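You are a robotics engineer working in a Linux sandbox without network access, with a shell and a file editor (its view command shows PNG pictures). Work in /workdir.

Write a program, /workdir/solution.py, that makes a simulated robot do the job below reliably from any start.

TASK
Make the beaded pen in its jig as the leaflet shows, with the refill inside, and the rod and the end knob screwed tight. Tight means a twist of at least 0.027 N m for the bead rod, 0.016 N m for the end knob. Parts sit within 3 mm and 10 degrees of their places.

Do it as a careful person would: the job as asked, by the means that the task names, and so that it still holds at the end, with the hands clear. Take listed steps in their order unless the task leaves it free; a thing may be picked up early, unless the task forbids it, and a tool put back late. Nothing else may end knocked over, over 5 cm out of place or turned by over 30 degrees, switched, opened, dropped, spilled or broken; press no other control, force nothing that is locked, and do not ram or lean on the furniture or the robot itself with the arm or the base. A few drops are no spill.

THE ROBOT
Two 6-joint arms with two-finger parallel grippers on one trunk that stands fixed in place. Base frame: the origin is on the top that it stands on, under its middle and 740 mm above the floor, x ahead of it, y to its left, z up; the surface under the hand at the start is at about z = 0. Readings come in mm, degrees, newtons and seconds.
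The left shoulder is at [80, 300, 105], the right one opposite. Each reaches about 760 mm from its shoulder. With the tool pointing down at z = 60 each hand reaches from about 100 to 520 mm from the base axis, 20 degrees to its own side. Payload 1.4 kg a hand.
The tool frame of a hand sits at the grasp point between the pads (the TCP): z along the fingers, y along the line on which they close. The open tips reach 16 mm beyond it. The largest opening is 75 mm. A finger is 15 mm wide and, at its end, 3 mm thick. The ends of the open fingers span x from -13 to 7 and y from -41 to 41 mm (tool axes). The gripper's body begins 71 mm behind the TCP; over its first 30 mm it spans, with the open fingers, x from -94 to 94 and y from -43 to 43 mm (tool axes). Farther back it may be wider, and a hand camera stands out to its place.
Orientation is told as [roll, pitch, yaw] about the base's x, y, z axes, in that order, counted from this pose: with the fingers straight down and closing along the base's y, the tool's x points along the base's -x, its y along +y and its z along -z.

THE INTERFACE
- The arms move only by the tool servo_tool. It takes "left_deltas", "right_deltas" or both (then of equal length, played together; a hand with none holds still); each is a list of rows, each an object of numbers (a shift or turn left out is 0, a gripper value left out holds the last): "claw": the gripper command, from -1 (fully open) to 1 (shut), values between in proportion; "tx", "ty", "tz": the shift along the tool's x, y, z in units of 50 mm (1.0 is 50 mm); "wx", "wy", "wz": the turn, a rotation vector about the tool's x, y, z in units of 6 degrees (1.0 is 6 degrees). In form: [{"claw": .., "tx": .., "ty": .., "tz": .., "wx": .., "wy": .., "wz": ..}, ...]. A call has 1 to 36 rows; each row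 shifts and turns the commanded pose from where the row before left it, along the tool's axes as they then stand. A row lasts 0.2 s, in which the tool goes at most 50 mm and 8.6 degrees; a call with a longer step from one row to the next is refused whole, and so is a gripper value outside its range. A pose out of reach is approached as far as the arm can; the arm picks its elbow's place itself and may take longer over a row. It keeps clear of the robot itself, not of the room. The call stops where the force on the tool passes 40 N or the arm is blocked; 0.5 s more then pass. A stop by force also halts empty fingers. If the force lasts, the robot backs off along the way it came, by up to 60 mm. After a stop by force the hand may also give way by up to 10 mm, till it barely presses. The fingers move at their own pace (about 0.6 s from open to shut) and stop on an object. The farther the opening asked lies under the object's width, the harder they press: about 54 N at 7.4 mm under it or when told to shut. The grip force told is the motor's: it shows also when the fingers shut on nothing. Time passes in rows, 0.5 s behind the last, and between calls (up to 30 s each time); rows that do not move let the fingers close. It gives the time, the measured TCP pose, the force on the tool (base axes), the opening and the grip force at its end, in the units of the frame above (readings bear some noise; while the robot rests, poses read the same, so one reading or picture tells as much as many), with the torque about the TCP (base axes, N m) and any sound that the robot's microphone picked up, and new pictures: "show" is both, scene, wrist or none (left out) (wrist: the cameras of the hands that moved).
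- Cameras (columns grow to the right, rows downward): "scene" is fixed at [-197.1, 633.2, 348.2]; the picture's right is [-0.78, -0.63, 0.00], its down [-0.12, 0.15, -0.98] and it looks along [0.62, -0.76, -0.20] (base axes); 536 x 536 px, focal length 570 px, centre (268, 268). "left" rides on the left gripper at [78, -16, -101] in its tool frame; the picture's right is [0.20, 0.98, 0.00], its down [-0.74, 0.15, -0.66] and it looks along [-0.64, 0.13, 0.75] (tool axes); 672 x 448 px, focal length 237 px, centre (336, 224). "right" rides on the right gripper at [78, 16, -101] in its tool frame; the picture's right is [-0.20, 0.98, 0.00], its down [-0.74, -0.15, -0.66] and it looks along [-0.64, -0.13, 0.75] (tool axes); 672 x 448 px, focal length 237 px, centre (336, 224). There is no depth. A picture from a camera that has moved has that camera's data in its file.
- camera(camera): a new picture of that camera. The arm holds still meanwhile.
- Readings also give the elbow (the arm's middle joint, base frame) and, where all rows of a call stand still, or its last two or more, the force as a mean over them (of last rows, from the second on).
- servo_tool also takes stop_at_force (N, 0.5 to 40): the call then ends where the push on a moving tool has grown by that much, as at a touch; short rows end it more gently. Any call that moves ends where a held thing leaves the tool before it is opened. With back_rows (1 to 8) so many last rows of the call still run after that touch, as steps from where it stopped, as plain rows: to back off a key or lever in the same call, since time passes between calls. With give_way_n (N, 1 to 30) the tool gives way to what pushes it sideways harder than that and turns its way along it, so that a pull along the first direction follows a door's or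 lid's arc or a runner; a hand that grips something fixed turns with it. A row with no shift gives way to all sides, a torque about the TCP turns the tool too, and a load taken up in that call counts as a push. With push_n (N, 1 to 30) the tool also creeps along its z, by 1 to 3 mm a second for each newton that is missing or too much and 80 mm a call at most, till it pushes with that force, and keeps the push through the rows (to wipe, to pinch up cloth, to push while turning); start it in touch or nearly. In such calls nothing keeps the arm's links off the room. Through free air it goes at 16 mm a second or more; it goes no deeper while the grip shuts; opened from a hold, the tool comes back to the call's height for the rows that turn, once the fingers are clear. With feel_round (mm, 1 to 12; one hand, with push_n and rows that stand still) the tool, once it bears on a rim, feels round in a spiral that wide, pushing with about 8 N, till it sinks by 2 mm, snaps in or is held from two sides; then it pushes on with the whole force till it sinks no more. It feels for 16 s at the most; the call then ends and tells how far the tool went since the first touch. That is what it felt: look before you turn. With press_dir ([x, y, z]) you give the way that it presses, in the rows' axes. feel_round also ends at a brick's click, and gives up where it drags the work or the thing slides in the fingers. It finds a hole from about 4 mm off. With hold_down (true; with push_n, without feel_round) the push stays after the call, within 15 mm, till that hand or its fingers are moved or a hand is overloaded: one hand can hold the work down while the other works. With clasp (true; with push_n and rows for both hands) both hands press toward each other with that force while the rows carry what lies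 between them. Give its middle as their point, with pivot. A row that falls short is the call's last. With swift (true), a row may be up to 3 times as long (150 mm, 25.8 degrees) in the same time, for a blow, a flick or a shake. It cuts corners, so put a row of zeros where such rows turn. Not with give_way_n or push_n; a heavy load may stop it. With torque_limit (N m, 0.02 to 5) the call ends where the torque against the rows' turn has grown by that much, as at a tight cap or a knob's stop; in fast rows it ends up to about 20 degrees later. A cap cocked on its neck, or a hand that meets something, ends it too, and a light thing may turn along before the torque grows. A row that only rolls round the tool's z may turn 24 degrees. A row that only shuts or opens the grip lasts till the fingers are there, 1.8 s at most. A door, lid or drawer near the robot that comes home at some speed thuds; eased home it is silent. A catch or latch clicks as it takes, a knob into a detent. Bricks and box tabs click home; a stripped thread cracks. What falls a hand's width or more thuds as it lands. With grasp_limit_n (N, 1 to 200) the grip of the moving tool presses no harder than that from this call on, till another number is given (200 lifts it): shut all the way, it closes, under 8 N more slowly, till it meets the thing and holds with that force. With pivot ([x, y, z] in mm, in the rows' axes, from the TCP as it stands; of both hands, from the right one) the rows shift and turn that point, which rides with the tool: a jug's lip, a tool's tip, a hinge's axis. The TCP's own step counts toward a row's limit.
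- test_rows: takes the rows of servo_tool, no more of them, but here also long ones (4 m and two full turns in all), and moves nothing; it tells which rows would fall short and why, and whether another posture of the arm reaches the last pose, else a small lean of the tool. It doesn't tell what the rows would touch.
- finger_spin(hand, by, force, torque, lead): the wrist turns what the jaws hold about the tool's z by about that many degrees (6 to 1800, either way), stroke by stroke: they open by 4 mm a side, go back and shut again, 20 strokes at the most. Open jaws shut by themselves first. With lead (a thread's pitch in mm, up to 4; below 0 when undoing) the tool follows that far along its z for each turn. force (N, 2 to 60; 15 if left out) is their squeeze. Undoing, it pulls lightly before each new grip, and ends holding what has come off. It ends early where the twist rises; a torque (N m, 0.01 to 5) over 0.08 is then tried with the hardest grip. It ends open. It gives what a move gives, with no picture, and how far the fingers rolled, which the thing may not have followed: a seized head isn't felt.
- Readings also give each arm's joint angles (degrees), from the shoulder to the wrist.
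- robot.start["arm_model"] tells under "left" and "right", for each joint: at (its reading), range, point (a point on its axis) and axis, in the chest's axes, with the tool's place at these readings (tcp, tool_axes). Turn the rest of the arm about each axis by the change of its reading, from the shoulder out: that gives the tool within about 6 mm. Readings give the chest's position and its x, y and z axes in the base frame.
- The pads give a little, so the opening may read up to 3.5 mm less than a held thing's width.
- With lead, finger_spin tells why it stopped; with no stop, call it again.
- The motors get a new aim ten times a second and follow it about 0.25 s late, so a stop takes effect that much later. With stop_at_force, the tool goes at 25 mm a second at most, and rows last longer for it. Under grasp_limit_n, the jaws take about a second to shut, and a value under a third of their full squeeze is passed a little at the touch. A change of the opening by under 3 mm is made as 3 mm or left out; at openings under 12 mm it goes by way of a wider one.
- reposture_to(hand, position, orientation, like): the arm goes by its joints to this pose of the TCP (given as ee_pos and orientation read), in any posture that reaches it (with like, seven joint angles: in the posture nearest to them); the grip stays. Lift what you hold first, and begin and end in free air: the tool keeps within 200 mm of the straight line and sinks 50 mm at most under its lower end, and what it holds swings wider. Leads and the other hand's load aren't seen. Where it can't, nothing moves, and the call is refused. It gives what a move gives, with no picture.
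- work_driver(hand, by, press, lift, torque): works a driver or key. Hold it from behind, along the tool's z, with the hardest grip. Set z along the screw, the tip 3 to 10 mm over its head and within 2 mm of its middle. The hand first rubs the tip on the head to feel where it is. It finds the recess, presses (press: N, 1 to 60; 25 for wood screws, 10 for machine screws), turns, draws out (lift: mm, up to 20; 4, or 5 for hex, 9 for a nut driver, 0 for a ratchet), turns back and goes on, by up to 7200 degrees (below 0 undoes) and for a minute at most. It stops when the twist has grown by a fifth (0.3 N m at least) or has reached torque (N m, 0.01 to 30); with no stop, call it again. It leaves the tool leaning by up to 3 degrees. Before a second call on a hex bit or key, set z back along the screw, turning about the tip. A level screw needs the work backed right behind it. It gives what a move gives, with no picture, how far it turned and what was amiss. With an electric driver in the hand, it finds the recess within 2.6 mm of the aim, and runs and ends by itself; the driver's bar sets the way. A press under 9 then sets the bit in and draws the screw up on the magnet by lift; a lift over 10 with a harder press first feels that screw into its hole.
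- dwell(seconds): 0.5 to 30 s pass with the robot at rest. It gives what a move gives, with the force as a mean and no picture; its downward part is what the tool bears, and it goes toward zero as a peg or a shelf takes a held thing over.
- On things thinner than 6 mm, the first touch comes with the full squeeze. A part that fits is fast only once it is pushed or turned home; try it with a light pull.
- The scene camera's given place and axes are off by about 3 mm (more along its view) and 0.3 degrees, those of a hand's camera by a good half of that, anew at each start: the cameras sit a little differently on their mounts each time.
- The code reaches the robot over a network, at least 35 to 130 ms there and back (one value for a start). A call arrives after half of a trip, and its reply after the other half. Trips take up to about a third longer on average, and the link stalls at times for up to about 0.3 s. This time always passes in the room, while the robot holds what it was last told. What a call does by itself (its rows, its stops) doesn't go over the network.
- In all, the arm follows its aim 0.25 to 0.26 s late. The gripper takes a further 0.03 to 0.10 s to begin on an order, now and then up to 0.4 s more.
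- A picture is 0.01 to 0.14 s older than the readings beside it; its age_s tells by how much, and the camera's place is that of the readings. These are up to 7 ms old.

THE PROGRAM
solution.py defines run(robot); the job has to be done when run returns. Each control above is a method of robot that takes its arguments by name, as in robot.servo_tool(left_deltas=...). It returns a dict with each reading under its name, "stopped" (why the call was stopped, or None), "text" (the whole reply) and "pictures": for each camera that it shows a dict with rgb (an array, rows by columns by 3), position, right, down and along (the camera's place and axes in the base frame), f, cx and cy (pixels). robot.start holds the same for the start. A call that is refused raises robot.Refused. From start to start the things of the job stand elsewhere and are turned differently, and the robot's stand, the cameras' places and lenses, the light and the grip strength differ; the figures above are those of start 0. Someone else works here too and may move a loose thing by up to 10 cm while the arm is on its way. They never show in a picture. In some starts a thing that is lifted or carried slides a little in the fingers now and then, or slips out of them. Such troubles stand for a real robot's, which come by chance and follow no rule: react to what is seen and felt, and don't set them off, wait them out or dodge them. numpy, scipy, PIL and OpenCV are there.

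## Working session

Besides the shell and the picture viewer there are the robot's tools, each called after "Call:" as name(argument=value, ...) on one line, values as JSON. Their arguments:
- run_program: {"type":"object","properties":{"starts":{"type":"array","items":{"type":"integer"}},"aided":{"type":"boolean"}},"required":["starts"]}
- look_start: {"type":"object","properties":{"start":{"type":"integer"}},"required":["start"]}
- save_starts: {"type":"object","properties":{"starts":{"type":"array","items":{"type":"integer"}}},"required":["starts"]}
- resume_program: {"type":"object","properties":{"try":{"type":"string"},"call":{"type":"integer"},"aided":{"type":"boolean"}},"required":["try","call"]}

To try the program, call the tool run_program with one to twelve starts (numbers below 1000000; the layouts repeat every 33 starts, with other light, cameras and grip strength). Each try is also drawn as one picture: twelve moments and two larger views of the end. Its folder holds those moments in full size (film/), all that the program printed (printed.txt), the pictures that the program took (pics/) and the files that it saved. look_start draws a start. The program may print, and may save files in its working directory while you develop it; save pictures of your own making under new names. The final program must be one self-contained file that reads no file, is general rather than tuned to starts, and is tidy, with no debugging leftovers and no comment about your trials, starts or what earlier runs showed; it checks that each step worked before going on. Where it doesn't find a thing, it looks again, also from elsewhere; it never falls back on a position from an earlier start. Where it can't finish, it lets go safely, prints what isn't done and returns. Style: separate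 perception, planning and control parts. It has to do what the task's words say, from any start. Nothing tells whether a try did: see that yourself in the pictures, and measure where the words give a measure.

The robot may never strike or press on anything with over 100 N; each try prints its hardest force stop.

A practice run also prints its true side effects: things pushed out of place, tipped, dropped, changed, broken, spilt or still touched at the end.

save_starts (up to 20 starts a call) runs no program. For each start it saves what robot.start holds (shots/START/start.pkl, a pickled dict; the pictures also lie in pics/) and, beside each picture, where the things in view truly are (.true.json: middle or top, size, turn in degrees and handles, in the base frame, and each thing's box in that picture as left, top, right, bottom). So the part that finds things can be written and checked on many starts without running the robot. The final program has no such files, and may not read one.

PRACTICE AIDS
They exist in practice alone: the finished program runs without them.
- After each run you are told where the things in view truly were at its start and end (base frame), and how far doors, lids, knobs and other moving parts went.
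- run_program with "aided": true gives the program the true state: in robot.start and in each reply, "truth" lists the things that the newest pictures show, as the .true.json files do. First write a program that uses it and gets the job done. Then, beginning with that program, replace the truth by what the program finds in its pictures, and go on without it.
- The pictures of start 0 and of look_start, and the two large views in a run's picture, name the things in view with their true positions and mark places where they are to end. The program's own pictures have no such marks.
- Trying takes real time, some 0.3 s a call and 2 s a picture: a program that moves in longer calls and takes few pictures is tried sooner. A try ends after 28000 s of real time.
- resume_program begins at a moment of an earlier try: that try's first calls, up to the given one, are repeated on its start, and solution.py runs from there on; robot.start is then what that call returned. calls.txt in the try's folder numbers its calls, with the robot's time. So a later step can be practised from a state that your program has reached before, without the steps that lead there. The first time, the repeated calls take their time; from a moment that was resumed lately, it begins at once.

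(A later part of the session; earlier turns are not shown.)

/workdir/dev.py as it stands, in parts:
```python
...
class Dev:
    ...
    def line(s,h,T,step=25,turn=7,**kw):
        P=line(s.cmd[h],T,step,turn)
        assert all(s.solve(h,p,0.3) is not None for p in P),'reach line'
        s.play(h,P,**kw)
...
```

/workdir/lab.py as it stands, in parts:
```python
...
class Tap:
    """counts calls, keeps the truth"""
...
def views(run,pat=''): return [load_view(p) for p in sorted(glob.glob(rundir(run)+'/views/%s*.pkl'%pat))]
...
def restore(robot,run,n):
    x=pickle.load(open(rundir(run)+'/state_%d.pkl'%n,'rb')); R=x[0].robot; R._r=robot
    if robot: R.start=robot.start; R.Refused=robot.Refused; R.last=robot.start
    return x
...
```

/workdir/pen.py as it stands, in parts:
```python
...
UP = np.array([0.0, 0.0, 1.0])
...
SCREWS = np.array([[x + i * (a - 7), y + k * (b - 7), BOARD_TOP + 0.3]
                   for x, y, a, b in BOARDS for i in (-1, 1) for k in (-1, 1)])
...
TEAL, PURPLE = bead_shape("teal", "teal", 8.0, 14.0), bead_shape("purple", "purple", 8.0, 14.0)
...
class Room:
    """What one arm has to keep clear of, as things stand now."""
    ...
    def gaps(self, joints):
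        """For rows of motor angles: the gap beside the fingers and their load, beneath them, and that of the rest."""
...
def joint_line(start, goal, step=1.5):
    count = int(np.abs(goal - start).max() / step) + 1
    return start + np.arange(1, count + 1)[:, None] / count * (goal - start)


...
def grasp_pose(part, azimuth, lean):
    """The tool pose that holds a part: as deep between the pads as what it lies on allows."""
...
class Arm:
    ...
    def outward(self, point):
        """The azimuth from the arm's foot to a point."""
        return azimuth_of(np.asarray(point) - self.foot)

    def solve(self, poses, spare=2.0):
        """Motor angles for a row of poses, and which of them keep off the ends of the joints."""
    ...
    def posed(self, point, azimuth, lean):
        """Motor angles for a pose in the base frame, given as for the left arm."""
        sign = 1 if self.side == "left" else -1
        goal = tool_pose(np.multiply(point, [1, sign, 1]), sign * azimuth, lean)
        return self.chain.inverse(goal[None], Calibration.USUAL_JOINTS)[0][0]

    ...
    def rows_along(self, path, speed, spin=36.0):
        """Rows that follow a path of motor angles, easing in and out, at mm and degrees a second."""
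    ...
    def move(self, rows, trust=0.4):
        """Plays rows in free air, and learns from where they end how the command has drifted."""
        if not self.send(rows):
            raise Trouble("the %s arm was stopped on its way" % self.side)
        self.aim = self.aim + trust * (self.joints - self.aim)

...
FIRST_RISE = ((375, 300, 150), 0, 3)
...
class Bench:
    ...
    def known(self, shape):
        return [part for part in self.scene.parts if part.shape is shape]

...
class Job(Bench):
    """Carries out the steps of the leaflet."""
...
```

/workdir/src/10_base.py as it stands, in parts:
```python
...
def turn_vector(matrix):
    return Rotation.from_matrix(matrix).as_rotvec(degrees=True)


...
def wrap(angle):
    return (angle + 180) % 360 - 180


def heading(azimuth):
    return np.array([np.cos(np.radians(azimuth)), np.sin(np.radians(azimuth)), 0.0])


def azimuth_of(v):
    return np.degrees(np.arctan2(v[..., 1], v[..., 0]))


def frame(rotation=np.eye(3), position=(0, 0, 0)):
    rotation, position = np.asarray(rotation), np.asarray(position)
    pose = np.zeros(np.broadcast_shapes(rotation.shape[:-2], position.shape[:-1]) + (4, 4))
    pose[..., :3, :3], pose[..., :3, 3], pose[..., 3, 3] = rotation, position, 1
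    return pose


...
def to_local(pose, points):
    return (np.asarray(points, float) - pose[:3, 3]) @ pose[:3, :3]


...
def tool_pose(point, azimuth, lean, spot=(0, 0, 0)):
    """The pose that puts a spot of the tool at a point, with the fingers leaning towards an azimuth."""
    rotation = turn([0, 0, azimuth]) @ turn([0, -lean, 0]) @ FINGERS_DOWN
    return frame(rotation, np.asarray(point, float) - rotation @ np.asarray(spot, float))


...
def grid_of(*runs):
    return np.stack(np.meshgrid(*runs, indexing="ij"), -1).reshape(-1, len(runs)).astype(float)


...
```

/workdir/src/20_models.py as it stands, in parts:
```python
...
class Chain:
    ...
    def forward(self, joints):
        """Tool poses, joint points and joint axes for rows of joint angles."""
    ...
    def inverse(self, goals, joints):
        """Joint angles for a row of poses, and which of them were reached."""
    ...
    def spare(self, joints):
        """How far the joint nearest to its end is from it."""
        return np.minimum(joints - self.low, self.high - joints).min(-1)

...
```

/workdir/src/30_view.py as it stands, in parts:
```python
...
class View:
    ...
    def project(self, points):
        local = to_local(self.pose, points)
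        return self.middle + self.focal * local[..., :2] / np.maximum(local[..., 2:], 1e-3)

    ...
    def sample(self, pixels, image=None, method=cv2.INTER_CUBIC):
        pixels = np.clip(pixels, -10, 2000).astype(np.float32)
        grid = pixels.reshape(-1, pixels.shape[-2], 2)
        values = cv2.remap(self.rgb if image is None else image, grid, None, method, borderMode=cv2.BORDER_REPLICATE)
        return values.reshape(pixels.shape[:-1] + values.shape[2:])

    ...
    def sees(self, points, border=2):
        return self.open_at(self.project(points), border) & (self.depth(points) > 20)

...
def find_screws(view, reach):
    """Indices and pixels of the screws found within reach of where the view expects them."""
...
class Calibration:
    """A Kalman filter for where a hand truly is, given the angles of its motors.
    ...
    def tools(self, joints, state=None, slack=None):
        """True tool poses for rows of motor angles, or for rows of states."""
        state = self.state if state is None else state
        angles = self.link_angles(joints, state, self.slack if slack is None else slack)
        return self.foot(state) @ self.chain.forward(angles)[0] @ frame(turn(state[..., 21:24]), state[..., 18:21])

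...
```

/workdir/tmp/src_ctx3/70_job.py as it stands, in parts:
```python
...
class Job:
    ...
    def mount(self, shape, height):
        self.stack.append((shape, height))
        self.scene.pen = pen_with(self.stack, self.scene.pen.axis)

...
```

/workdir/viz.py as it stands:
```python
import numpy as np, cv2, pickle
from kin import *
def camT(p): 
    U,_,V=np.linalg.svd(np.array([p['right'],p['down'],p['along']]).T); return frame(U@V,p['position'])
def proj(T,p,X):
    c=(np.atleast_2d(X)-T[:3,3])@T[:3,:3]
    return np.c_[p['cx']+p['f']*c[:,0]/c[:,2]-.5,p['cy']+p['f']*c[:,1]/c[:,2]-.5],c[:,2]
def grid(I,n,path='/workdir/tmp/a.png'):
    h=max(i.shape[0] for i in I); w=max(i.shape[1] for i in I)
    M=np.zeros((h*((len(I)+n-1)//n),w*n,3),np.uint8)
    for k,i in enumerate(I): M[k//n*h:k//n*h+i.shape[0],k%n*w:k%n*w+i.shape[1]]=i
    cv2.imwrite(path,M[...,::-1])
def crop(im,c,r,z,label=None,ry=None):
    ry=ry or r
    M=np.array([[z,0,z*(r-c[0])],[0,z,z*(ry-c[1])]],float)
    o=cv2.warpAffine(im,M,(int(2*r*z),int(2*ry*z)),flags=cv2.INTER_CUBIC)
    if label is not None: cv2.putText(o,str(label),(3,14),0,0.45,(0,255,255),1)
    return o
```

```bash
cd /workdir && cut -c1-170 runs/024_start3/printed.txt | head -120; echo; cut -c1-200 runs/024_start1/printed.txt | head -30
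```

```text
survey [] extra []
state 34
[34] PICK refill [  0. 155.   8.] left 9.3 lean 25 open 15
   settle x3 [ 0.61 -0.03  0.91]
   grip 2.3 8N [23.62  0.09 61.31]
   [50] sight inhand [-0.79 -0.12 -0.62] 2.0deg foot [ 2.08  0.12 92.63] off [ 2.13 -0.09] pen tilt 0.0 
   settle x5 [-0.44  0.3   0.15]
   [58] sight inhand [-0.24 -0.04 -0.43] 0.2deg foot [ 0.34 -0.42 81.8 ] off [ 0.42 -0.36] pen tilt 0.1 
   [61] sight inhand [-0.17 -0.11 -0.28] 0.3deg foot [-1.72  1.24 75.71] off [-0.67  0.46] pen tilt 1.1 
   [66] height -0.28
[66] PICK bead r [  0. 200.   8.] left 9.7 lean 25 open 15
   settle x1 [0.35 0.07 0.89]
   grip 2.3 9N [18.76 -0.09 51.42]
   [81] sight inhand [ 0.3   0.03 -0.53] 0.6deg foot [ 0.62  3.29 98.47] off [1.4  3.14] pen tilt 1.3 
   settle x1 [0.07 0.34 0.22]
   [85] sight inhand [ 0.07 -0.08  0.41] 0.7deg foot [-0.79 -1.33 87.57] off [-0.4 -1.6] pen tilt 0.9 
   settle x3 [ 0.12 -0.36 -1.14]
   [90] sight inhand [-0.14  0.15 -0.26] 0.2deg foot [-0.37  1.04 88.29] off [0.15 0.89] pen tilt 1.3 
   settle x2 [0.   0.09 0.65]
   [94] sight inhand [-0.04  0.09  0.  ] 0.1deg foot [-0.51 -0.44 86.93] off [-0.15 -0.46] pen tilt 0.9 
   [97] sight inhand [0.24 0.07 0.05] 0.6deg foot [-0.84 -0.21 79.01] off [-0.6  -0.21] pen tilt 0.9 NOPEN
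   [102] height 2.31
[102] SCREW
   [158] height -0.93
[158] PICK teal b [  97.  -246.     7.7] right 9.1 lean 25 open 28
   settle x4 [-0.93 -0.03  0.1 ]
   grip 14.8 13N [ 1.66 -0.07 10.59]
   [175] sight inhand [-0.7  -0.11  1.01] 0.0deg foot [ -2.81   2.23 186.52] off [-2.7  1.9] pen tilt 0.2 
   settle x1 [ 0.33  0.21 -0.81]
   [179] sight inhand [ 0.08  0.06 -0.01] 0.0deg foot [ -0.32  -1.   177.42] off [-0.17 -1.2 ] pen tilt 0.2 
   settle x6 [ 0.4   0.06 -1.13]
   [187] sight inhand [-0.12 -0.04  0.13] 0.0deg foot [ -0.67  -0.09 177.4 ] off [-0.61 -0.3 ] pen tilt 0.2 
   [190] sight inhand [ 0.21  0.03 -0.32] 0.0deg foot [  0.11   0.9  169.01] off [-0.22 -0.12] pen tilt 0.6 
   [195] height -0.64
[195] PICK spacer [ -29.  -246.4   11.2] right 9.8 lean 25 open 24
   settle x3 [-0.7  -0.48 -0.36]
   grip 10.6 14N [ 4.84  0.27 14.06]
   [212] sight inhand [-0.54 -0.17  0.86] 2.7deg foot [  1.23   1.   185.79] off [-0.25 -0.8 ] pen tilt 1.1 
   settle x3 [-0.05  0.45 -0.56]
   [218] sight inhand [ 0.21  0.06 -0.18] 1.8deg foot [  0.25   1.07 176.98] off [-1.11 -0.02] pen tilt 0.8 
   settle x5 [0.5  0.06 0.12]
   [225] sight inhand [-0.03 -0.35  0.12] 1.1deg foot [  0.97   0.21 176.33] off [-0.53 -1.38] pen tilt 1.0 
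   [228] sight inhand [-0.05  0.27 -0.05] 0.6deg foot [  1.69   1.52 169.  ] off [-0.63 -0.41] pen tilt 1.4 
   [233] height 0.33
[233] PICK pink b [-101.8   21.9   10.3] left 9.4 lean 25 open 33
   settle x3 [-0.22  0.43  0.9 ]
   grip 19.4 14N [0.68 0.06 9.92]
   [250] sight inhand [-0.07  0.21  0.08] 0.0deg foot [  1.52   2.72 185.76] off [-1.29 -0.35] pen tilt 1.6 
   settle x1 [-0.35  0.31  0.23]
   [254] sight inhand [-0.03  0.04 -0.05] 0.0deg foot [  3.06   3.26 176.23] off [0.46 0.39] pen tilt 1.7 
   settle x4 [-0.45 -0.47 -0.23]
   [260] sight inhand [-0.03 -0.06  0.17] 0.0deg foot [  2.01   2.73 177.18] off [-0.59  0.07] pen tilt 1.5 
   [263] sight inhand [-0.    0.05 -0.06] 0.0deg foot [  3.16   2.67 168.37] off [0.74 0.28] pen tilt 1.5 
   [268] height -0.08
[268] PICK spacer [ -29.2 -169.3   10.8] right 9.2 lean 20 open 24
   settle x6 [ 0.73 -0.41 -0.52]
   grip 10.6 11N [ 2.85 -0.12 15.05]
   [288] sight inhand [-0.14  0.2   0.31] 2.0deg foot [  4.17   3.1  187.23] off [-0.07  0.15] pen tilt 2.0 
   settle x2 [-0.02  0.01 -0.83]
   [293] sight inhand [-0.03  0.1   0.06] 1.6deg foot [  3.3    2.36 177.36] off [-0.65  0.24] pen tilt 1.8 
   [296] sight inhand [ 0.18  0.01 -0.32] 0.4deg foot [  3.54   2.72 170.56] off [-0.7 -0.3] pen tilt 2.3 
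   [301] height -0.09
[301] PICK yellow [  84.7 -305.9    8.3] right 9.3 lean 25 open 28
   settle x0 [ 0.65 -0.09 -0.48]
   grip 14.8 7N [ 0.75  0.27 11.04]
   [315] sight inhand [-0.86 -0.46  1.31] 0.0deg foot [  7.69   4.51 187.39] off [3.71 1.67] pen tilt 1.9 
   settle x2 [ 0.47  0.09 -0.7 ]
   [320] sight inhand [0.09 0.03 0.11] 0.0deg foot [  2.86   2.04 177.45] off [-0.79 -0.17] pen tilt 1.8 
   [323] sight inhand [ 0.02  0.03 -0.09] 0.0deg foot [  3.22   2.67 168.76] off [-0.26  0.17] pen tilt 1.9 
   [328] height -0.17
[328] PICK spacer [ -32.8 -214.5   11.1] right 8.6 lean 20 open 24
   settle x1 [-0.53  0.19 -0.75]
   grip 10.6 7N [ 4.39  0.11 14.36]
   [343] sight inhand [-0.26 -0.02  0.33] 2.3deg foot [  3.77   4.63 186.42] off [0.38 1.63] pen tilt 1.6 
   settle x5 [ 0.14 -0.25  0.69]
   [351] sight inhand [-0.    0.03  0.03] 1.1deg foot [  3.25   1.73 175.83] off [ 0.1  -0.88] pen tilt 1.6 
   [354] sight inhand [ 0.09  0.01 -0.23] 0.5deg foot [  3.51   2.38 168.48] off [-0.33 -0.05] pen tilt 1.9 
   [359] height 0.04
[359] PICK purple [-113.8 -130.     7.4] right 9.9 lean 25 open 28
   settle x0 [0.43 0.18 0.17]
   grip 14.8 12N [ 1.98  0.01 10.74]
   [370 servo_tool] stopped in row 6 (right hand): the held thing left the tool; the commanded pose is now the measured one stopped in row 6 (right hand): the held thing 
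   [370] right off aim [  6.86 -26.78  42.38 -13.65  10.33  33.59] rows 14 F [-0.9, -0.7, -0.7]
Trying again, as the right arm was stopped on its way.
[370] RECOVER
[371] SEARCH
   [380] note ['purple [-121.3  -73.2    7.6] t79/78']
[380] EXAMINE
   [388] note ['purple [-120.9  -73.2    7.4] t78/71']
[388] PICK purple [-120.9  -73.2    7.4] t78/71 right 7.9 lean 15 open 28
   settle x1 [ 0.55  0.49 -0.26]
   grip 14.1 11N [ 0.56 -0.16 11.05]
   [403] sight inhand [-0.    0.19  0.3 ] 0.0deg foot [  3.46   3.73 185.54] off [-0.45  1.37] pen tilt 1.8 
   settle x3 [-0.53  0.21  0.65]
   [409] sight inhand [-0.06  0.05  0.03] 0.0deg foot [  3.73   1.58 175.87] off [ 0.16 -1.11] pen tilt 1.9 
   settle x1 [-0.22 -0.24  0.31]
   [412] sight inhand [ 0.05 -0.1   0.02] 0.0deg foot [  3.46   2.43 176.13] off [-0.24  0.08] pen tilt 1.9 
   [415] sight inhand [ 0.27  0.19 -0.28] 0.0deg foot [  3.84   3.41 168.7 ] off [-0.02  0.94] pen tilt 2.1 
   [420] height 0.01
[420] PICK end kn [ 68.3 137.8   6.7] left 8.3 lean 25 open 24
   settle x1 [0.22 0.02 0.17]
   grip 11.0 18N [ 1.73  0.12 12.11]
Traceback (most recent call last):
  File "solution.py", line 23, in run
    pen.run(Tap(robot))
    ~~~~~~~^^^^^^^^^^^^
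  File "/workdir/pen.py", line 2059, in run
    action()
    ~~~~~~^^
  File "/workdir/pen.py", line 2039, in carry_out
    self.persist(self.put_on, step)
    ~~~~~~~~~~~~^^^^^^^^^^^^^^^^^^^
  File "/workdir/pen.py", line 2020, in persist
    return action(step, attempt)
  File "/workdir/pen.py", line 2031, in put_on
    self.bring(step)

survey [] extra []
state 34
[34] PICK refill [  0. 155.   8.] left 9.0 lean 25 open 15
   settle x6 [-0.33  0.22  1.2 ]
   grip 2.0 13N [26.08 -0.66 60.22]
   [53] sight inhand [-1.08  0.41  0.27] 1.5deg foot [ 2.95 -1.26 88.78] off [ 2.76 -1.27] pen tilt 0.1 
   settle x5 [ 0.02  0.66 -0.35]
   [61] sight inhand [-0.02  0.06 -0.14] 0.3deg foot [ 0.45 -0.64 81.95] off [ 0.17 -0.72] pen tilt 0.3 
   [64] sight inhand [0.37 0.12 0.18] 0.3deg foot [-0.28  0.6  75.34] off [-0.58  0.64] pen tilt 0.4 
   [69] height -0.25
[69] PICK bead r [  0. 200.   8.] left 9.5 lean 25 open 15
   settle x0 [0.06 0.37 0.49]
   grip 2.2 10N [20.19 -0.06 51.36]
   [83] sight inhand [-0.05 -0.17 -0.38] 0.8deg foot [-1.56  2.32 97.22] off [-1.56  2.71] pen tilt 0.3 
   settle x6 [-0.55 -0.37 -0.38]
   [92] sight inhand [ 0.22 -0.04 -0.01] 0.2deg foot [ 0.64  0.31 87.71] off [0.48 0.64] pen tilt 0.3 
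   settle x4 [-0.28 -0.18 -0.06]
   [98] sight inhand [-0.12  0.05  0.15] 0.7deg foot [ 0.62 -0.3  87.25] off [0.49 0.06] pen tilt 0.2 
   [101] sight inhand [0.14 0.02 0.33] 1.2deg foot [ 0.07  0.84 79.06] off [-0.05  1.17] pen tilt 0.2 NOPEN
   [106] height 2.22
[106] SCREW
   [107] right off aim [ 1.31 -0.7   0.54 -0.24  0.69  1.54] rows 8 F [-1.0, 0.2, -2.0]
   [162] height -0.22
[162] EXAMINE
   [168 servo_tool] None right hand out of reach, approached as far as the arm can: row 8 (row 8: the arm would meet the robot's body; short by 7.0 mm and 7.0 degrees)
   [168] right off aim [  2.24   2.27  -3.81   2.17  -4.1  -34.87] rows 16 F [-0.5, 0.1, 0.1]
Trying again, as the right arm was stopped on its way.
[168] RECOVER
[168] EXAMINE
   [173 servo_tool] None right hand out of reach, approached as far as the arm can: row 10 (row 10: the arm would meet the robot's body; short by 8.0 mm and 6.0 degrees)
```

View /workdir/runs/024_start3/film.png

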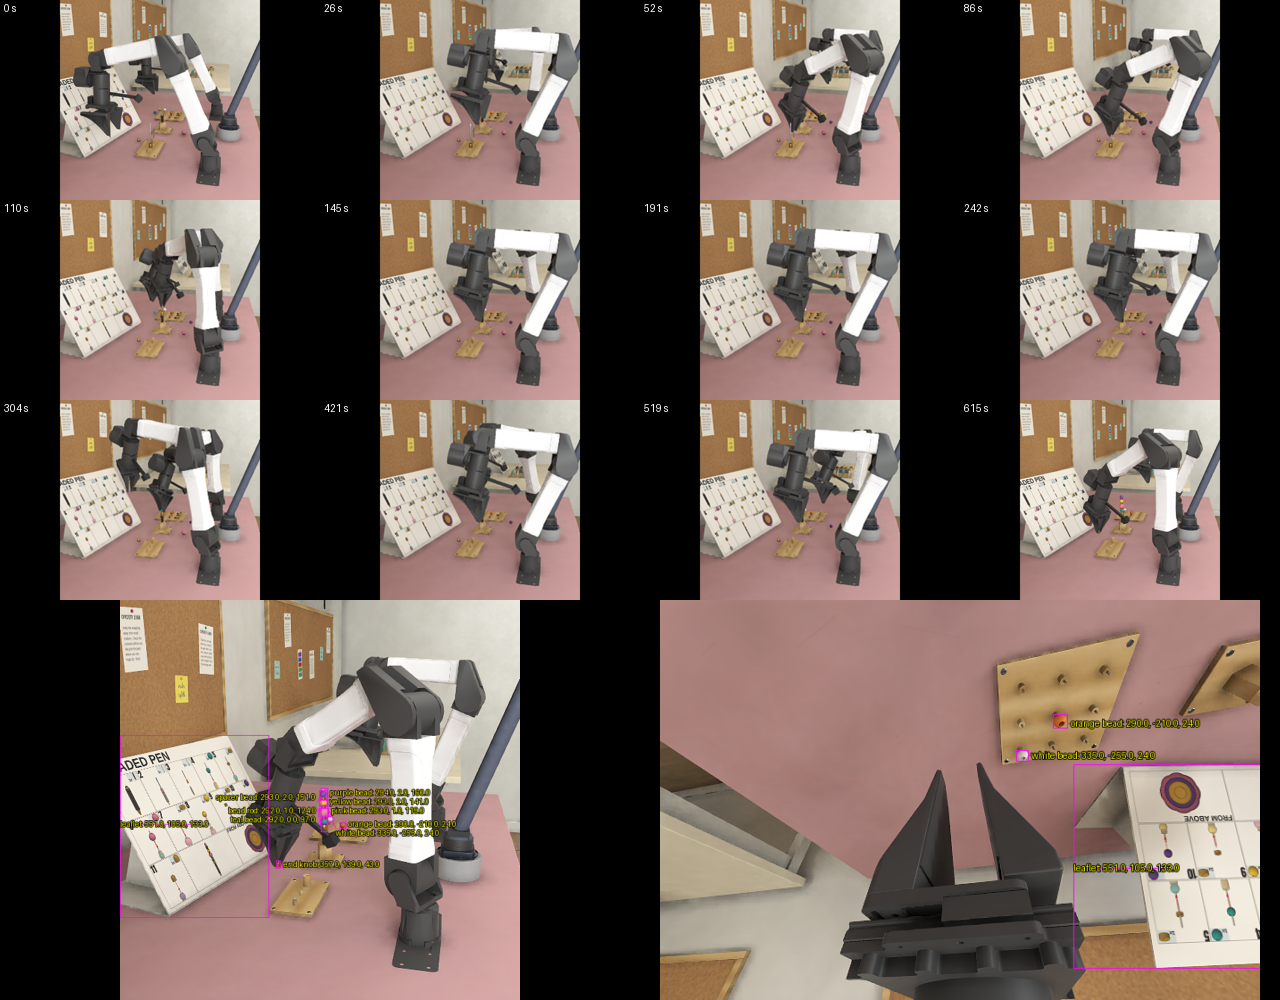

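```bash
cd /workdir && python3 - <<'E'
import sys; sys.path.insert(0,'/workdir')
from lab import *
from viz import grid
job,=restore(None,'024_start1',34)
L,R=job.arms
print('feet',L.foot,R.foot,job.robot.O, R.chain.points, R.chain.low,R.chain.high)
p=job.known(TEAL)[0]; print(p.place)
for a in job.arms:
    ch=grid_of(a.outward(p.place)+np.arange(-120,121,15),np.arange(-30,46,5))
    T=np.array([grasp_pose(p,az,l) for az,l in ch]); q,ok=a.solve(T)
    g=np.array(Room(job.scene,a,24,alone=True).gaps(q))
    print(a.side,ok.sum())
    for c,qq,gg in list(zip(ch[ok],q[ok],g.T[ok]))[::6]: print('  ',wrap(c[0]-a.outward(p.place)).round(),c[1],qq.round(),gg.round())
# top-down rectified pictures of the foot
I=[]
for v in views('024_start1'):
    for a in job.arms:
        if v.sees(a.foot*[1,1,0]+[[40,0,0],[40,60,0],[40,-60,0]]).all() and len(I)<8 and v.n<40:
            X,Y=np.meshgrid(np.arange(-130,130,.6),np.arange(130,-130,-.6))
            im=np.clip(v.sample(v.project(a.foot*[1,1,0]+np.stack([X,Y,0*X+10],-1)))*1.4,0,255).astype(np.uint8).copy()
            for k in range(-120,121,20):
                u=int((k+130)/.6); cv2.line(im,(u,210),(u,222),(0,255,255)); cv2.line(im,(210,u),(222,u),(0,255,255))
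            cv2.putText(im,'%d %s'%(v.n,a.side),(5,20),0,.6,(255,255,255)); I.append(im)
print(len(I))
if I: grid(I,4)
E
```

```text
feet [-231.93  347.99   59.44] [-258.52 -254.58   60.97] [290. -50.   0.] [[  60.  -300.    64.1]
 [  80.  -299.8  105. ]
 [ 196.7 -299.1  341.8]
 [ 447.8 -297.5  366.7]
 [ 485.8 -297.3  291.9]
 [ 445.6 -297.4  257.4]] [-148.  -88.    2.  -88.    2. -118.] [173. 118. 175.  88. 178. 118.]
[-125.67 -281.15    7.01]
left 8
   -30.0 45.0 [ 75.  65.  36.  39.  64. -24.] [ 4. -0. -3.]
   15.0 45.0 [ 82.  59.  49.  28. 100.  14.] [  4.  -0. -22.]
right 238
   -120.0 -30.0 [-68. -17. 157.  61.  64.  60.] [  4.  -0. -15.]
   -120.0 0.0 [-30. -34. 154.  67.  91. 102.] [  4.   2. -15.]
   -105.0 -10.0 [-43. -26. 153.  63.  81.  73.] [ 4.  1. -1.]
   -105.0 20.0 [ -4. -24. 148.  71. 109. 115.] [4. 0. 1.]
   -90.0 -5.0 [-35. -24. 150.  62.  86.  67.] [4. 1. 3.]
   -90.0 25.0 [  3. -25. 149.  69. 115. 107.] [4. 0. 3.]
   -75.0 -10.0 [-36. -15. 146.  62.  83.  50.] [4. 1. 2.]
   -75.0 20.0 [ -3. -31. 152.  64. 111.  83.] [ 4.  0. -1.]
   -60.0 -25.0 [-39.   4. 137.  67.  78.  31.] [ 4. -0. 15.]
   -60.0 5.0 [-21. -25. 149.  60.  95.  51.] [4. 2. 3.]
   -60.0 35.0 [ 18. -34. 155.  65. 126.  89.] [  4.  -0. -15.]
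   -45.0 -15.0 [-29.  -3. 139.  64.  84.  27.] [ 4.  0. 11.]
   -45.0 15.0 [-11. -34. 153.  57. 101.  45.] [  4.   1. -24.]
   -45.0 45.0 [ 33. -40. 161.  65. 136.  89.] [  4.  -0. -34.]
   -30.0 -5.0 [-21. -12. 142.  61.  89.  21.] [  4.   1. -21.]
   -30.0 25.0 [ -2. -46. 158.  54. 106.  37.] [  4.   0. -53.]
   -15.0 -25.0 [-18.  11. 129.  71.  87.   8.] [ 4. -0. 15.]
   -15.0 5.0 [-14. -23. 148.  57.  92.  13.] [  4.   2. -43.]
   -15.0 35.0 [  1. -64. 164.  54. 106.  24.] [  4.  -0. -86.]
   0.0 -15.0 [-11.   1. 135.  66.  91.   0.] [4. 0. 4.]
   0.0 15.0 [-12. -35. 154.  53.  91.   0.] [  4.   1. -65.]
   15.0 -30.0 [ -4.  17. 126.  74.  95.  -6.] [-4. -0.  0.]
   15.0 0.0 [ -8. -16. 144.  59.  91. -11.] [  4.   2. -32.]
   15.0 30.0 [-20. -56. 162.  53.  79. -20.] [  4.  -0. -86.]
   30.0 -20.0 [  1.   5. 133.  68.  97. -16.] [ 4. -0.  7.]
   30.0 10.0 [ -9. -29. 151.  56.  86. -27.] [  4.   1. -42.]
   30.0 40.0 [-43. -57. 164.  58.  56. -54.] [  4.  -0. -53.]
   45.0 -10.0 [  4.  -8. 141.  63.  96. -28.] [4. 1. 4.]
   45.0 20.0 [-18. -37. 154.  57.  75. -49.] [  4.   0. -25.]
   60.0 -30.0 [ 18.   9. 135.  69. 106. -27.] [-4. -0.  0.]
   60.0 0.0 [  2. -21. 147.  60.  91. -46.] [4. 2. 7.]
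   60.0 30.0 [-33. -35. 155.  62.  61. -80.] [  4.  -0. -15.]
   75.0 -20.0 [ 20.  -5. 143.  64. 104. -41.] [ 4. -0. 11.]
   75.0 10.0 [ -6. -29. 150.  62.  81. -69.] [ 4.  1. -1.]
   75.0 40.0 [ -45.  -20.  151.   71.   53. -113.] [ 4. -0. -1.]
   90.0 -5.0 [ 13. -23. 150.  62.  95. -65.] [4. 1. 3.]
   90.0 25.0 [ -26.  -25.  149.   69.   66. -105.] [4. 0. 3.]
   105.0 -10.0 [ 21. -25. 152.  63. 100. -72.] [ 4.  1. -1.]
   105.0 20.0 [ -18.  -24.  148.   70.   72. -113.] [4. 0. 1.]
   120.0 -5.0 [ 15. -33. 155.  65.  96. -93.] [  4.   1. -15.]
4
```

Call:
look_start(start=1)

```text
t: 0.0
left_ee_pos: [397.2, 296.8, 129.4]
left_orientation: [-0.3, 1.4, 0.1]
left_ft_force: [0.8, 0.4, -0.5]
left_wrist_torque: [0.01, -0.01, 0.01]
left_opening: 75.0
left_grip_force: 0.1
left_joint angles: [0.4, 26.1, 0.0, 71.7, 83.6, 89.7, 0.4]
left_elbow: [196.0, 299.0, 342.2]
right_ee_pos: [399.1, -296.8, 127.4]
right_orientation: [0.2, 1.1, 0.0]
right_ft_force: [0.1, -0.1, 0.4]
right_wrist_torque: [0.01, 0.0, 0.0]
right_opening: 75.0
right_grip_force: 0.0
right_joint angles: [0.4, 26.2, 0.0, 71.9, 83.0, 89.8, 0.4]
right_elbow: [197.0, -299.1, 342.0]
chest position: [0.1, 0.1, 104.9]
chest axes: [[1.0, 0.0, 0.0], [0.0, 1.0, 0.0], [0.0, 0.0, 1.0]]
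pictures: runs/025_start1/pics/000_scene.png, runs/025_start1/pics/000_right.png, runs/025_start1/pics/000_left.png
```

```bash
cd /workdir && python3 - <<'E'
import sys; sys.path.insert(0,'/workdir')
from lab import *
for run in('024_start1','024_start3'):
    job,=restore(None,run,34)
    for a in job.arms:
        c=a.calibration; print(run,a.side,a.foot+job.robot.O,'\n',c.state[:24],'\n',np.sqrt(np.diag(c.covariance))[:24],'\nplacement',c.placement[:3,3],turn_vector(c.placement[:3,:3]),'mount',c.mount[:3,3],len(a.mounts))
for v in views('024_start1'): print(v.n,v.side[0],v.screws,v.jump,end=' | ' if v.n%4 else '\n')
E
```

```text
024_start1 left [ 58.07 297.99  59.44] 
 [ -4.35 -14.07  -4.64   0.1   -1.44   0.98  -0.24   1.08  -0.63   0.03   1.2   -0.87  -0.1   -0.02  -0.09  -0.56  -0.06   0.01  -0.44  -0.11  -1.77   0.13  -0.11   0.02] 
 [0.83 0.98 2.62 0.19 0.17 1.35 1.34 0.22 0.72 0.67 0.15 0.32 0.14 0.3  0.29 0.36 0.46 0.14 0.65 0.62 1.83 0.16 0.14 0.29] 
placement [-293.43   63.7     0.  ] [ 0.   0.  -1.5] mount [  80.7   -16.07 -103.09] 9
024_start1 right [  31.48 -304.58   60.97] 
 [-63.9  -34.66  -3.13   0.06  -0.17  -1.17  -0.3    0.27  -2.1   -4.77  -0.74  -0.55  -0.05   0.11   0.05  -0.65  -0.25   0.02  -0.78   0.66   1.04   0.04   0.02  -0.05] 
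 [0.78 0.88 2.41 0.13 0.15 1.35 1.34 0.19 0.69 0.64 0.15 0.32 0.13 0.28 0.27 0.34 0.45 0.09 0.57 0.51 1.79 0.12 0.11 0.29] 
placement [-263.19   80.14    0.  ] [0.  0.  1.5] mount [ 77.79  17.23 -99.82] 5
024_start3 left [ 53.86 294.63  60.73] 
 [-28.35 -32.8   -3.36  -0.02  -1.06   2.81  -0.71   0.61  -0.39  -1.23   3.41  -2.41   0.08   0.11  -0.06  -0.74  -0.28   0.04  -0.51  -0.59  -1.44   0.05   0.13   0.06] 
 [0.82 0.92 2.57 0.18 0.16 1.35 1.34 0.2  0.7  0.65 0.14 0.32 0.13 0.3  0.29 0.35 0.47 0.11 0.62 0.57 1.82 0.16 0.12 0.29] 
placement [-287.48   30.65    0.  ] [ 0.   0.  -4.5] mount [  78.1   -16.34 -100.04] 6
024_start3 right [  65.14 -300.51   57.52] 
 [14.59  8.47 -6.57 -0.01 -1.3   0.05  0.01  0.77 -0.34  1.63  0.19 -0.06  0.03  0.14 -0.2  -0.43 -0.27 -0.01 -1.02  0.54 -2.45 -0.14  0.07 -0.04] 
 [0.77 0.87 2.46 0.15 0.14 1.35 1.34 0.18 0.69 0.64 0.14 0.32 0.13 0.28 0.27 0.35 0.44 0.1  0.56 0.56 1.77 0.14 0.12 0.29] 
placement [-298.   -9.    0.] [0. 0. 0.] mount [  77.31   15.68 -100.34] 4
5 l 8 [ 1.71 -9.3   2.69  1.34 -0.51  0.39] | 7 l 0 [ 0. -0. -0. -0. -0. -0.] | 9 l 7 [ 1.04 -0.26 -0.83  0.19 -0.1  -0.03] | 11 l 7 [ 0.47 -1.   -0.11 -0.09 -0.14  0.15] | 13 l 4 [-0.34  1.01 -0.27  0.16  0.09 -0.14] | 15 l 1 [-0.03  0.12  0.01 -0.   -0.01  0.05] | 17 l 4 [ 0.23  0.45  0.04  0.08 -0.02  0.1 ] | 21 r 9 [-32.26 -26.43   8.99   3.38  -4.93  -0.7 ] | 23 r 5 [ -1.6  -11.18  -5.47  -0.92  -0.33   0.17] | 25 r 5 [-3.77  1.23 -0.73  0.07  0.04 -0.01] | 27 r 8 [-0.61 -0.83 -0.28 -0.15  0.11  0.19] | 29 r 4 [ 0.92 -1.2  -0.66 -0.23  0.11 -0.05] | 31 r 2 [-0.34 -0.35 -0.01 -0.12 -0.04  0.03] | 33 r 6 [ 0.49 -0.21  0.23 -0.08 -0.07  0.09] | 36 l 6 [ 0.23 -0.37  0.3  -0.18 -0.08 -0.03]
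40 l 6 [-0.41  0.21 -0.56  0.18  0.04 -0.11]
48 l 6 [ 0.38  0.01  0.24 -0.08 -0.08  0.12]
52 l 4 [ 0.31 -0.4  -0.35  0.09 -0.   -0.01]
53 r 5 [-0.31 -0.49  0.02  0.2  -0.09 -0.09] | 60 l 5 [ 0.25 -0.01 -0.04  0.04 -0.02  0.01]
61 r 5 [-0.03 -0.32 -0.09  0.01 -0.02  0.01] | 63 l 4 [-0.08 -0.2  -0.05  0.01  0.02 -0.04] | 64 r 5 [-0.07 -0.1   0.01  0.02 -0.03  0.01]
68 l 5 [ 0.82  0.53 -0.26  0.07  0.    0.13]
69 r 5 [-0.03  0.02 -0.    0.01 -0.01  0.02] | 72 l 8 [-0.15 -0.57  0.14 -0.08 -0.02 -0.09]
76 l 6 [-0.56  0.4  -0.42  0.03  0.1   0.07]
78 l 6 [ 0.27 -0.2   0.38 -0.03 -0.09 -0.05] | 82 l 4 [-0.25 -0.3   0.17 -0.01  0.   -0.03] | 83 r 5 [-0.5   0.03  0.08  0.12  0.02 -0.01] | 91 l 4 [ 0.29  0.15 -0.09  0.03  0.01  0.02] | 92 r 5 [-0.01 -0.08  0.02  0.01 -0.01  0.02]
97 l 4 [ 0.06  0.01 -0.22  0.04  0.01  0.  ] | 98 r 5 [ 0.04  0.02  0.02  0.01 -0.01  0.01] | 100 l 4 [ 0.02 -0.39  0.26 -0.06 -0.03 -0.03]
101 r 5 [ 0.   -0.03  0.    0.01 -0.    0.  ] | 105 l 4 [ 0.12  0.45 -0.27  0.09  0.02  0.04] | 106 r 5 [-0.01  0.01  0.    0.   -0.    0.01] | 109 l 8 [-1.26  0.08  0.65  0.04  0.18 -0.2 ] | 111 l 9 [ 1.18  0.28 -0.18 -0.04  0.    0.08] | 162 l 3 [-1.16 -0.99 -0.41 -0.01  0.15 -0.11] | 165 r 3 [-0.26  0.86  0.56 -0.02 -0.1   0.1 ] | 167 r 3 [ 0.27  0.1  -0.76 -0.07  0.16  0.06] | 170 r 2 [-0.07  0.31  0.67 -0.   -0.1  -0.  ] | 172 r 3 [ 0.57 -0.05 -0.28 -0.03 -0.02 -0.06]
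175 r 5 [ 0.48  0.21  0.07  0.04 -0.17 -0.06] | 177 r 3 [-0.34 -0.83 -0.08 -0.13  0.06 -0.18] | 180 r 3 [ 0.42  0.67 -0.29  0.07 -0.11  0.18]
182 r 3 [-0.32  0.11 -0.33  0.03  0.14 -0.02] | 185 r 3 [ 0.09  0.25  0.27 -0.01 -0.03 -0.02] | 187 r 3 [-0.29 -0.25 -0.37 -0.07  0.12  0.01] | 190 r 3 [ 0.38  0.07  0.24  0.02 -0.11 -0.04] | 192 r 3 [-0.13 -0.18 -0.2  -0.04  0.05 -0.09]
195 r 4 [ 0.46  0.24 -0.05  0.08 -0.15  0.05] | 197 r 3 [-0.28  0.01 -0.46 -0.02  0.14  0.03] | 
```

View /workdir/tmp/a.png

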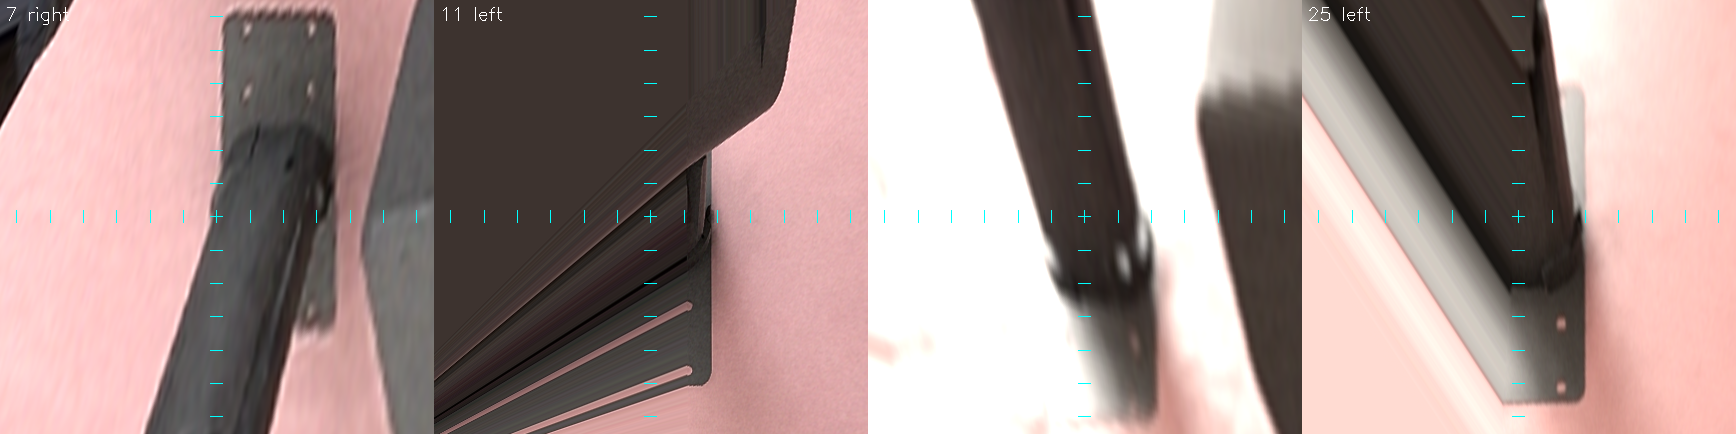

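View /workdir/runs/025_start1/pics/000_scene.png

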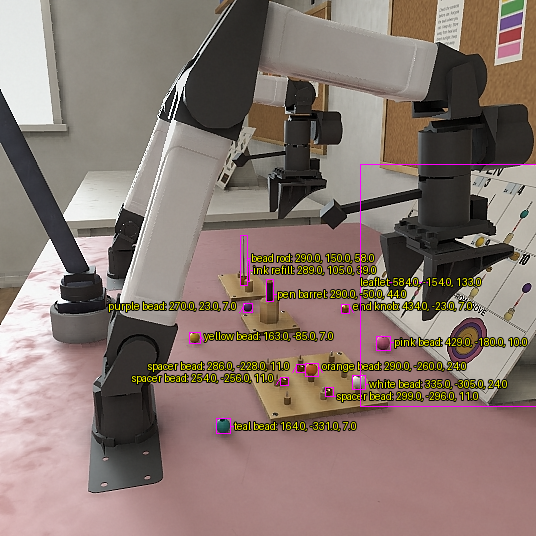

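```bash
cd /workdir && cat > tmp/c1.py <<'E'
import sys; sys.path.insert(0,'/workdir')
from lab import *
from scipy.optimize import least_squares
def batch(run,side,spread,prior=None,nmax=999,lin=False):
    job,=restore(None,run,34); a=[x for x in job.arms if x.side==side][0]; c=a.calibration
    V=[v for v in views(run) if v.side==side and v.screws and v.n<nmax]
    obs=[find_screws(v,4) for v in V]
    c.placement=frame(position=-job.robot.O)
    P=Calibration.PRIOR[:24]
    def res(x):
        st=np.r_[x,np.zeros(6)]; out=[]
        for v,(f,px) in zip(V,obs):
            cam=c.tools(v.joints,st,v.slack)[0]@c.mount; l=to_local(cam,SCREWS[f]); out.append((v.middle+v.focal*l[:,:2]/l[:,2:]-px).ravel()/0.4)
        return np.concatenate(out+[(x-P)/spread])
    r=least_squares(res,P); e=r.fun[:-24]*0.4
    print(run,side,len(V),'rms %.2f prior %.0f'%(e.std(),(r.fun[-24:]**2).sum()),r.x.round(1))
S=Calibration.SPREAD[:24].copy()
for run,side in(('024_start1','right'),('024_start1','left'),('024_start3','right'),('024_start3','left')):
    batch(run,side,S)
    T=S.copy(); T[:3]=2; T[6:12]=5; T[12:18]=1; batch(run,side,T)
    T=S.copy(); T[:3]=2; T[18:21]=20; T[21:24]=5; batch(run,side,T)
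E
python3 tmp/c1.py
```

```text
024_start1 right 30 rms 0.43 prior 22 [-27.   -3.6  -2.7   0.1  -0.3   0.   -0.   -0.2  -1.6  -4.8  -0.8  -0.6   0.    0.   -0.1  -0.8  -0.9   0.   -0.1   0.    1.9   0.1  -0.2  -0. ]
024_start1 right 30 rms 0.43 prior 186 [-26.5  -3.5  -3.    0.1  -0.3   0.   -0.   -0.2  -1.6  -4.8  -0.8  -0.6   0.1   0.1  -0.   -0.8  -0.8   0.   -0.1  -0.    1.7   0.1  -0.2  -0. ]
024_start1 right 30 rms 0.43 prior 198 [-26.5  -3.5  -3.1   0.1  -0.3   0.   -0.   -0.2  -1.6  -4.7  -0.8  -0.2   0.1   0.1  -0.   -0.9  -0.9   0.   -0.   -0.4   2.    0.1  -0.2  -0.5]
024_start1 left 24 rms 0.41 prior 6 [-0.2 -3.  -6.  -0.  -1.5 -0.1  0.   1.  -0.3 -0.2  1.1 -1.   0.   0.4  0.  -0.4 -0.4 -0.  -1.7  0.4 -3.1  0.  -0.  -0. ]
024_start1 left 24 rms 0.41 prior 6 [-0.2 -2.9 -5.9 -0.  -1.5 -0.1  0.1  1.  -0.3 -0.2  1.1 -1.  -0.   0.5  0.  -0.4 -0.5 -0.  -1.7  0.3 -2.9  0.  -0.  -0. ]
024_start1 left 24 rms 0.41 prior 6 [-0.2 -2.9 -6.2  0.  -1.5 -0.1  0.   1.  -0.2 -0.2  1.1 -0.3 -0.   0.4  0.  -0.3 -0.4 -0.  -1.8  0.9 -3.4  0.  -0.   0.7]
024_start3 right 73 rms 0.39 prior 7 [ 6.7 -0.5 -7.3 -0.2 -1.4  0.   0.   0.7 -0.5  1.8  0.2 -0.   0.1  0.2  0.  -0.4 -0.2 -0.  -1.2  0.  -2.2 -0.4  0.1 -0. ]
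024_start3 right 73 rms 0.39 prior 16 [ 6.7 -0.5 -7.3 -0.2 -1.4 -0.   0.1  0.8 -0.6  1.8  0.2 -0.   0.1  0.2 -0.  -0.5 -0.3 -0.  -1.2  0.  -2.2 -0.4  0.1 -0. ]
024_start3 right 73 rms 0.39 prior 16 [ 6.7 -0.5 -7.2 -0.2 -1.4  0.   0.   0.7 -0.5  1.8  0.2 -0.   0.1  0.2 -0.  -0.4 -0.2 -0.  -1.2  0.  -2.3 -0.4  0.1 -0. ]
024_start3 left 63 rms 0.45 prior 9 [-5.3 -6.  -2.2  0.1 -0.9 -0.7  0.2  0.2  0.2 -1.7  3.5 -2.4  0.1  0.2 -0.1 -0.5 -0.3  0.1 -0.7  0.2 -2.   0.2  0.2  0. ]
024_start3 left 63 rms 0.45 prior 21 [-5.3 -6.  -2.4  0.1 -1.  -0.2  0.7  0.2  0.2 -1.7  3.5 -2.4  0.1  0.3 -0.1 -0.5 -0.3  0.1 -0.7  0.1 -2.1  0.2  0.2 -0. ]
024_start3 left 63 rms 0.45 prior 24 [-5.3 -6.  -2.4  0.1 -1.  -0.7  0.2  0.2  0.2 -1.7  3.5 -0.7  0.1  0.3 -0.1 -0.5 -0.3  0.1 -0.8  1.5 -2.2  0.2  0.2  1.8]
```

```bash
cd /workdir && cp solution.py tmp/sol_knob.py && cat > solution.py <<'E'
import sys; sys.path.insert(0,'/workdir')
from lab import *
def run(robot):
    job=Job(Tap(robot)); out=[]; rnd=np.random.default_rng(0)
    for a in job.arms:
        a.move(sum((a.rows_along(joint_line(a.aim, a.posed(*pose)), 120) for pose in (FIRST_RISE, ((300,300,200),0,10))), []))
    a=job.arms[1]; k=0
    while len(out)<330:
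        r=rnd.uniform(70,230); p=np.r_[60,-300,0]+r*heading(rnd.uniform(-50,70))+UP*rnd.choice([8,8,55,110,160])
        T=tool_pose(p,azimuth_of(p-[60,-300,0])+rnd.uniform(-110,110),rnd.uniform(-35,40))
        q,ok=a.chain.inverse(T[None],Calibration.USUAL_JOINTS*[0,1,1,1,1,0])
        if not ok[0] or a.chain.spare(q)[0]<2: continue
        poses=a.chain.forward(np.vstack([a.aim,a.aim+np.linspace(.125,1,8)[:,None]*(q[0]-a.aim)]))[0]
        m=np.linalg.inv(poses[:-1])@poses[1:]; vals=np.hstack([m[:,:3,3]/50,turn_vector(m[:,:3,:3])/6])
        rep=robot.test_rows(right_deltas=[dict(zip(("tx","ty","tz","wx","wy","wz"),v)) for v in vals.tolist()])
        out.append((q[0],rep['text']))
        if len(out)<4: print({k:v for k,v in rep.items() if k!='pictures'})
    pickle.dump((a.aim,out),open('tests.pkl','wb'))
E
```

```text
(no output)
```

Call:
run_program(starts=[1], aided=true)

```text
start 1: the program ran to its end; ended at 47 s after 332 calls; force stops 0; side effects: none; picture: runs/026_start1/film.png
truly, at the start (base frame, mm): ink refill middle [289.0, 105.0, 39.0], turned -90.0 degrees; teal bead middle [164.0, -331.0, 7.0], turned 73.0 degrees; spacer bead middle [286.0, -228.0, 11.0], turned -99.0 degrees; pink bead middle [429.0, -180.0, 10.0], turned 73.0 degrees; spacer bead middle [299.0, -296.0, 11.0], turned -109.0 degrees; yellow bead middle [163.0, -85.0, 7.0], turned -5.0 degrees; spacer bead middle [254.0, -256.0, 11.0], turned -76.0 degrees; purple bead middle [270.0, 23.0, 7.0], turned -97.0 degrees; bead rod middle [290.0, 150.0, 58.0], turned -90.0 degrees; end knob middle [434.0, -23.0, 7.0], turned 162.0 degrees; white bead middle [335.0, -305.0, 24.0], turned -90.0 degrees; orange bead middle [290.0, -260.0, 24.0],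 turned -90.0 degrees; leaflet middle [584.0, -154.0, 133.0], turned -93.0 degrees; pen barrel middle [290.0, -50.0, 44.0], turned -90.0 degrees
truly, at the end (base frame, mm): ink refill middle [289.0, 105.0, 39.0], turned -90.0 degrees; teal bead middle [164.0, -331.0, 7.0], turned 73.0 degrees; spacer bead middle [286.0, -228.0, 11.0], turned -99.0 degrees; pink bead middle [429.0, -180.0, 10.0], turned 73.0 degrees; spacer bead middle [299.0, -296.0, 11.0], turned -109.0 degrees; yellow bead middle [163.0, -85.0, 7.0], turned -5.0 degrees; spacer bead middle [254.0, -256.0, 11.0], turned -76.0 degrees; purple bead middle [270.0, 23.0, 7.0], turned -97.0 degrees; bead rod middle [290.0, 150.0, 58.0], turned -90.0 degrees; end knob middle [434.0, -23.0, 7.0], turned 162.0 degrees; white bead middle [335.0, -305.0, 24.0], turned -90.0 degrees; orange bead middle [290.0, -260.0, 24.0], turned -90.0 degrees; pen barrel middle [290.0, -50.0, 44.0], turned -90.0 degrees; leaflet middle [584.0, -154.0, 133.0], turned -93.0 degrees
4.0], 'size': [16.0, 16.0, 14.0], 'yaw': -90.0, 'tilt': 0, 'foot_top_z': [17.0, 31.0]}, {'name': 'orange bead', 'centre': [290.0, -260.0, 24.0], 'size': [16.0, 16.0, 14.0], 'yaw': -90.0, 'tilt': 0, 'foot_top_z': [17.0, 31.0]}, {'name': 'pen barrel', 'centre': [290.0, -50.0, 44.0], 'size': [10.0, 12.0, 71.0], 'yaw': -90.0, 'tilt': 0, 'foot_top_z': [8.0, 79.0]}, {'name': 'leaflet', 'centre': [584.0, -154.0, 133.0], 'size': [420.0, 193.0, 265.0], 'yaw': -93.0, 'tilt': 0, 'foot_top_z': [0.0, 265.0]}]}
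{'stopped': None, 'text': 'every row is in reach', 'every row is in reach': '', 'truth': [{'name': 'ink refill', 'centre': [289.0, 105.0, 39.0], 'size': [3.0, 3.0, 62.0], 'yaw': -90.0, 'tilt': 2, 'foot_top_z': [8.0, 70.0]}, {'name': 'teal bead', 'centre': [164.0, -331.0, 7.0], 'size': [16.0, 16.0, 14.0], 'yaw': 73.0, 'tilt': 0, 'foot_top_z': [0.0, 14.0]}, {'name': 'spacer bead', 'centre': [286.0, -228.0, 11.0], 'size': [12.0, 12.0, 5.0], 'yaw': -99.0, 'tilt': 0, 'foot_top_z': [8.0, 13.0]}, {'name': 'pink bead', 'centre': [429.0, -180.0, 10.0], 'size': [21.0, 21.0, 20.0], 'yaw': 73.0, 'tilt': 0, 'foot_top_z': [0.0, 20.0]}, {'name': 'spacer bead', 'centre': [299.0, -296.0, 11.0], 'size': [12.0, 12.0, 5.0], 'yaw': -109.0, 'tilt': 0, 'foot_top_z': [8.0, 13.0]}, {'name': 'yellow bead', 'centre': [163.0, -85.0, 7.0], 'size': [16.0, 16.0, 14.0], 'yaw': -5.0, 'tilt': 0, 'foot_top_z': [0.0, 14.0]}, {'name': 'spacer bead', 'centre': [254.0, -256.0, 11.0], 'size': [12.0, 12.0, 5.0], 'yaw': -76.0, 'tilt': 0, 'foot_top_z': [8.0, 13.0]}, {'name': 'purple bead', 'centre': [270.0, 23.0, 7.0], 'size': [16.0, 16.0, 14.0], 'yaw': -97.0, 'tilt': 0, 'foot_top_z': [0.0, 14.0]}, {'name': 'bead rod', 'centre': [290.0, 150.0, 58.0], 'size': [14.0, 14.0, 100.0], 'yaw': -90.0, 'tilt': 0, 'foot_top_z': [8.0, 108.0]}, {'name': 'end knob', 'centre': [434.0, -23.0, 7.0], 'size': [12.0, 12.0, 13.0], 'yaw': 162.0, 'tilt': 0, 'foot_top_z': [0.0, 13.0]}, {'name': 'white bead', 'centre': [335.0, -305.0, 24.0], 'size': [16.0, 16.0, 14.0], 'yaw': -90.0, 'tilt': 0, 'foot_top_z': [17.0, 31.0]}, {'name': 'orange bead', 'centre': [290.0, -260.0, 24.0], 'size': [16.0, 16.0, 14.0], 'yaw': -90.0, 'tilt': 0, 'foot_top_z': [17.0, 31.0]}, {'name': 'pen barrel', 'centre': [290.0, -50.0, 44.0], 'size': [10.0, 12.0, 71.0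], 'yaw': -90.0, 'tilt': 0, 'foot_top_z': [8.0, 79.0]}, {'name': 'leaflet', 'centre': [584.0, -154.0, 133.0], 'size': [420.0, 193.0, 265.0], 'yaw': -93.0, 'tilt': 0, 'foot_top_z': [0.0, 265.0]}]}
```

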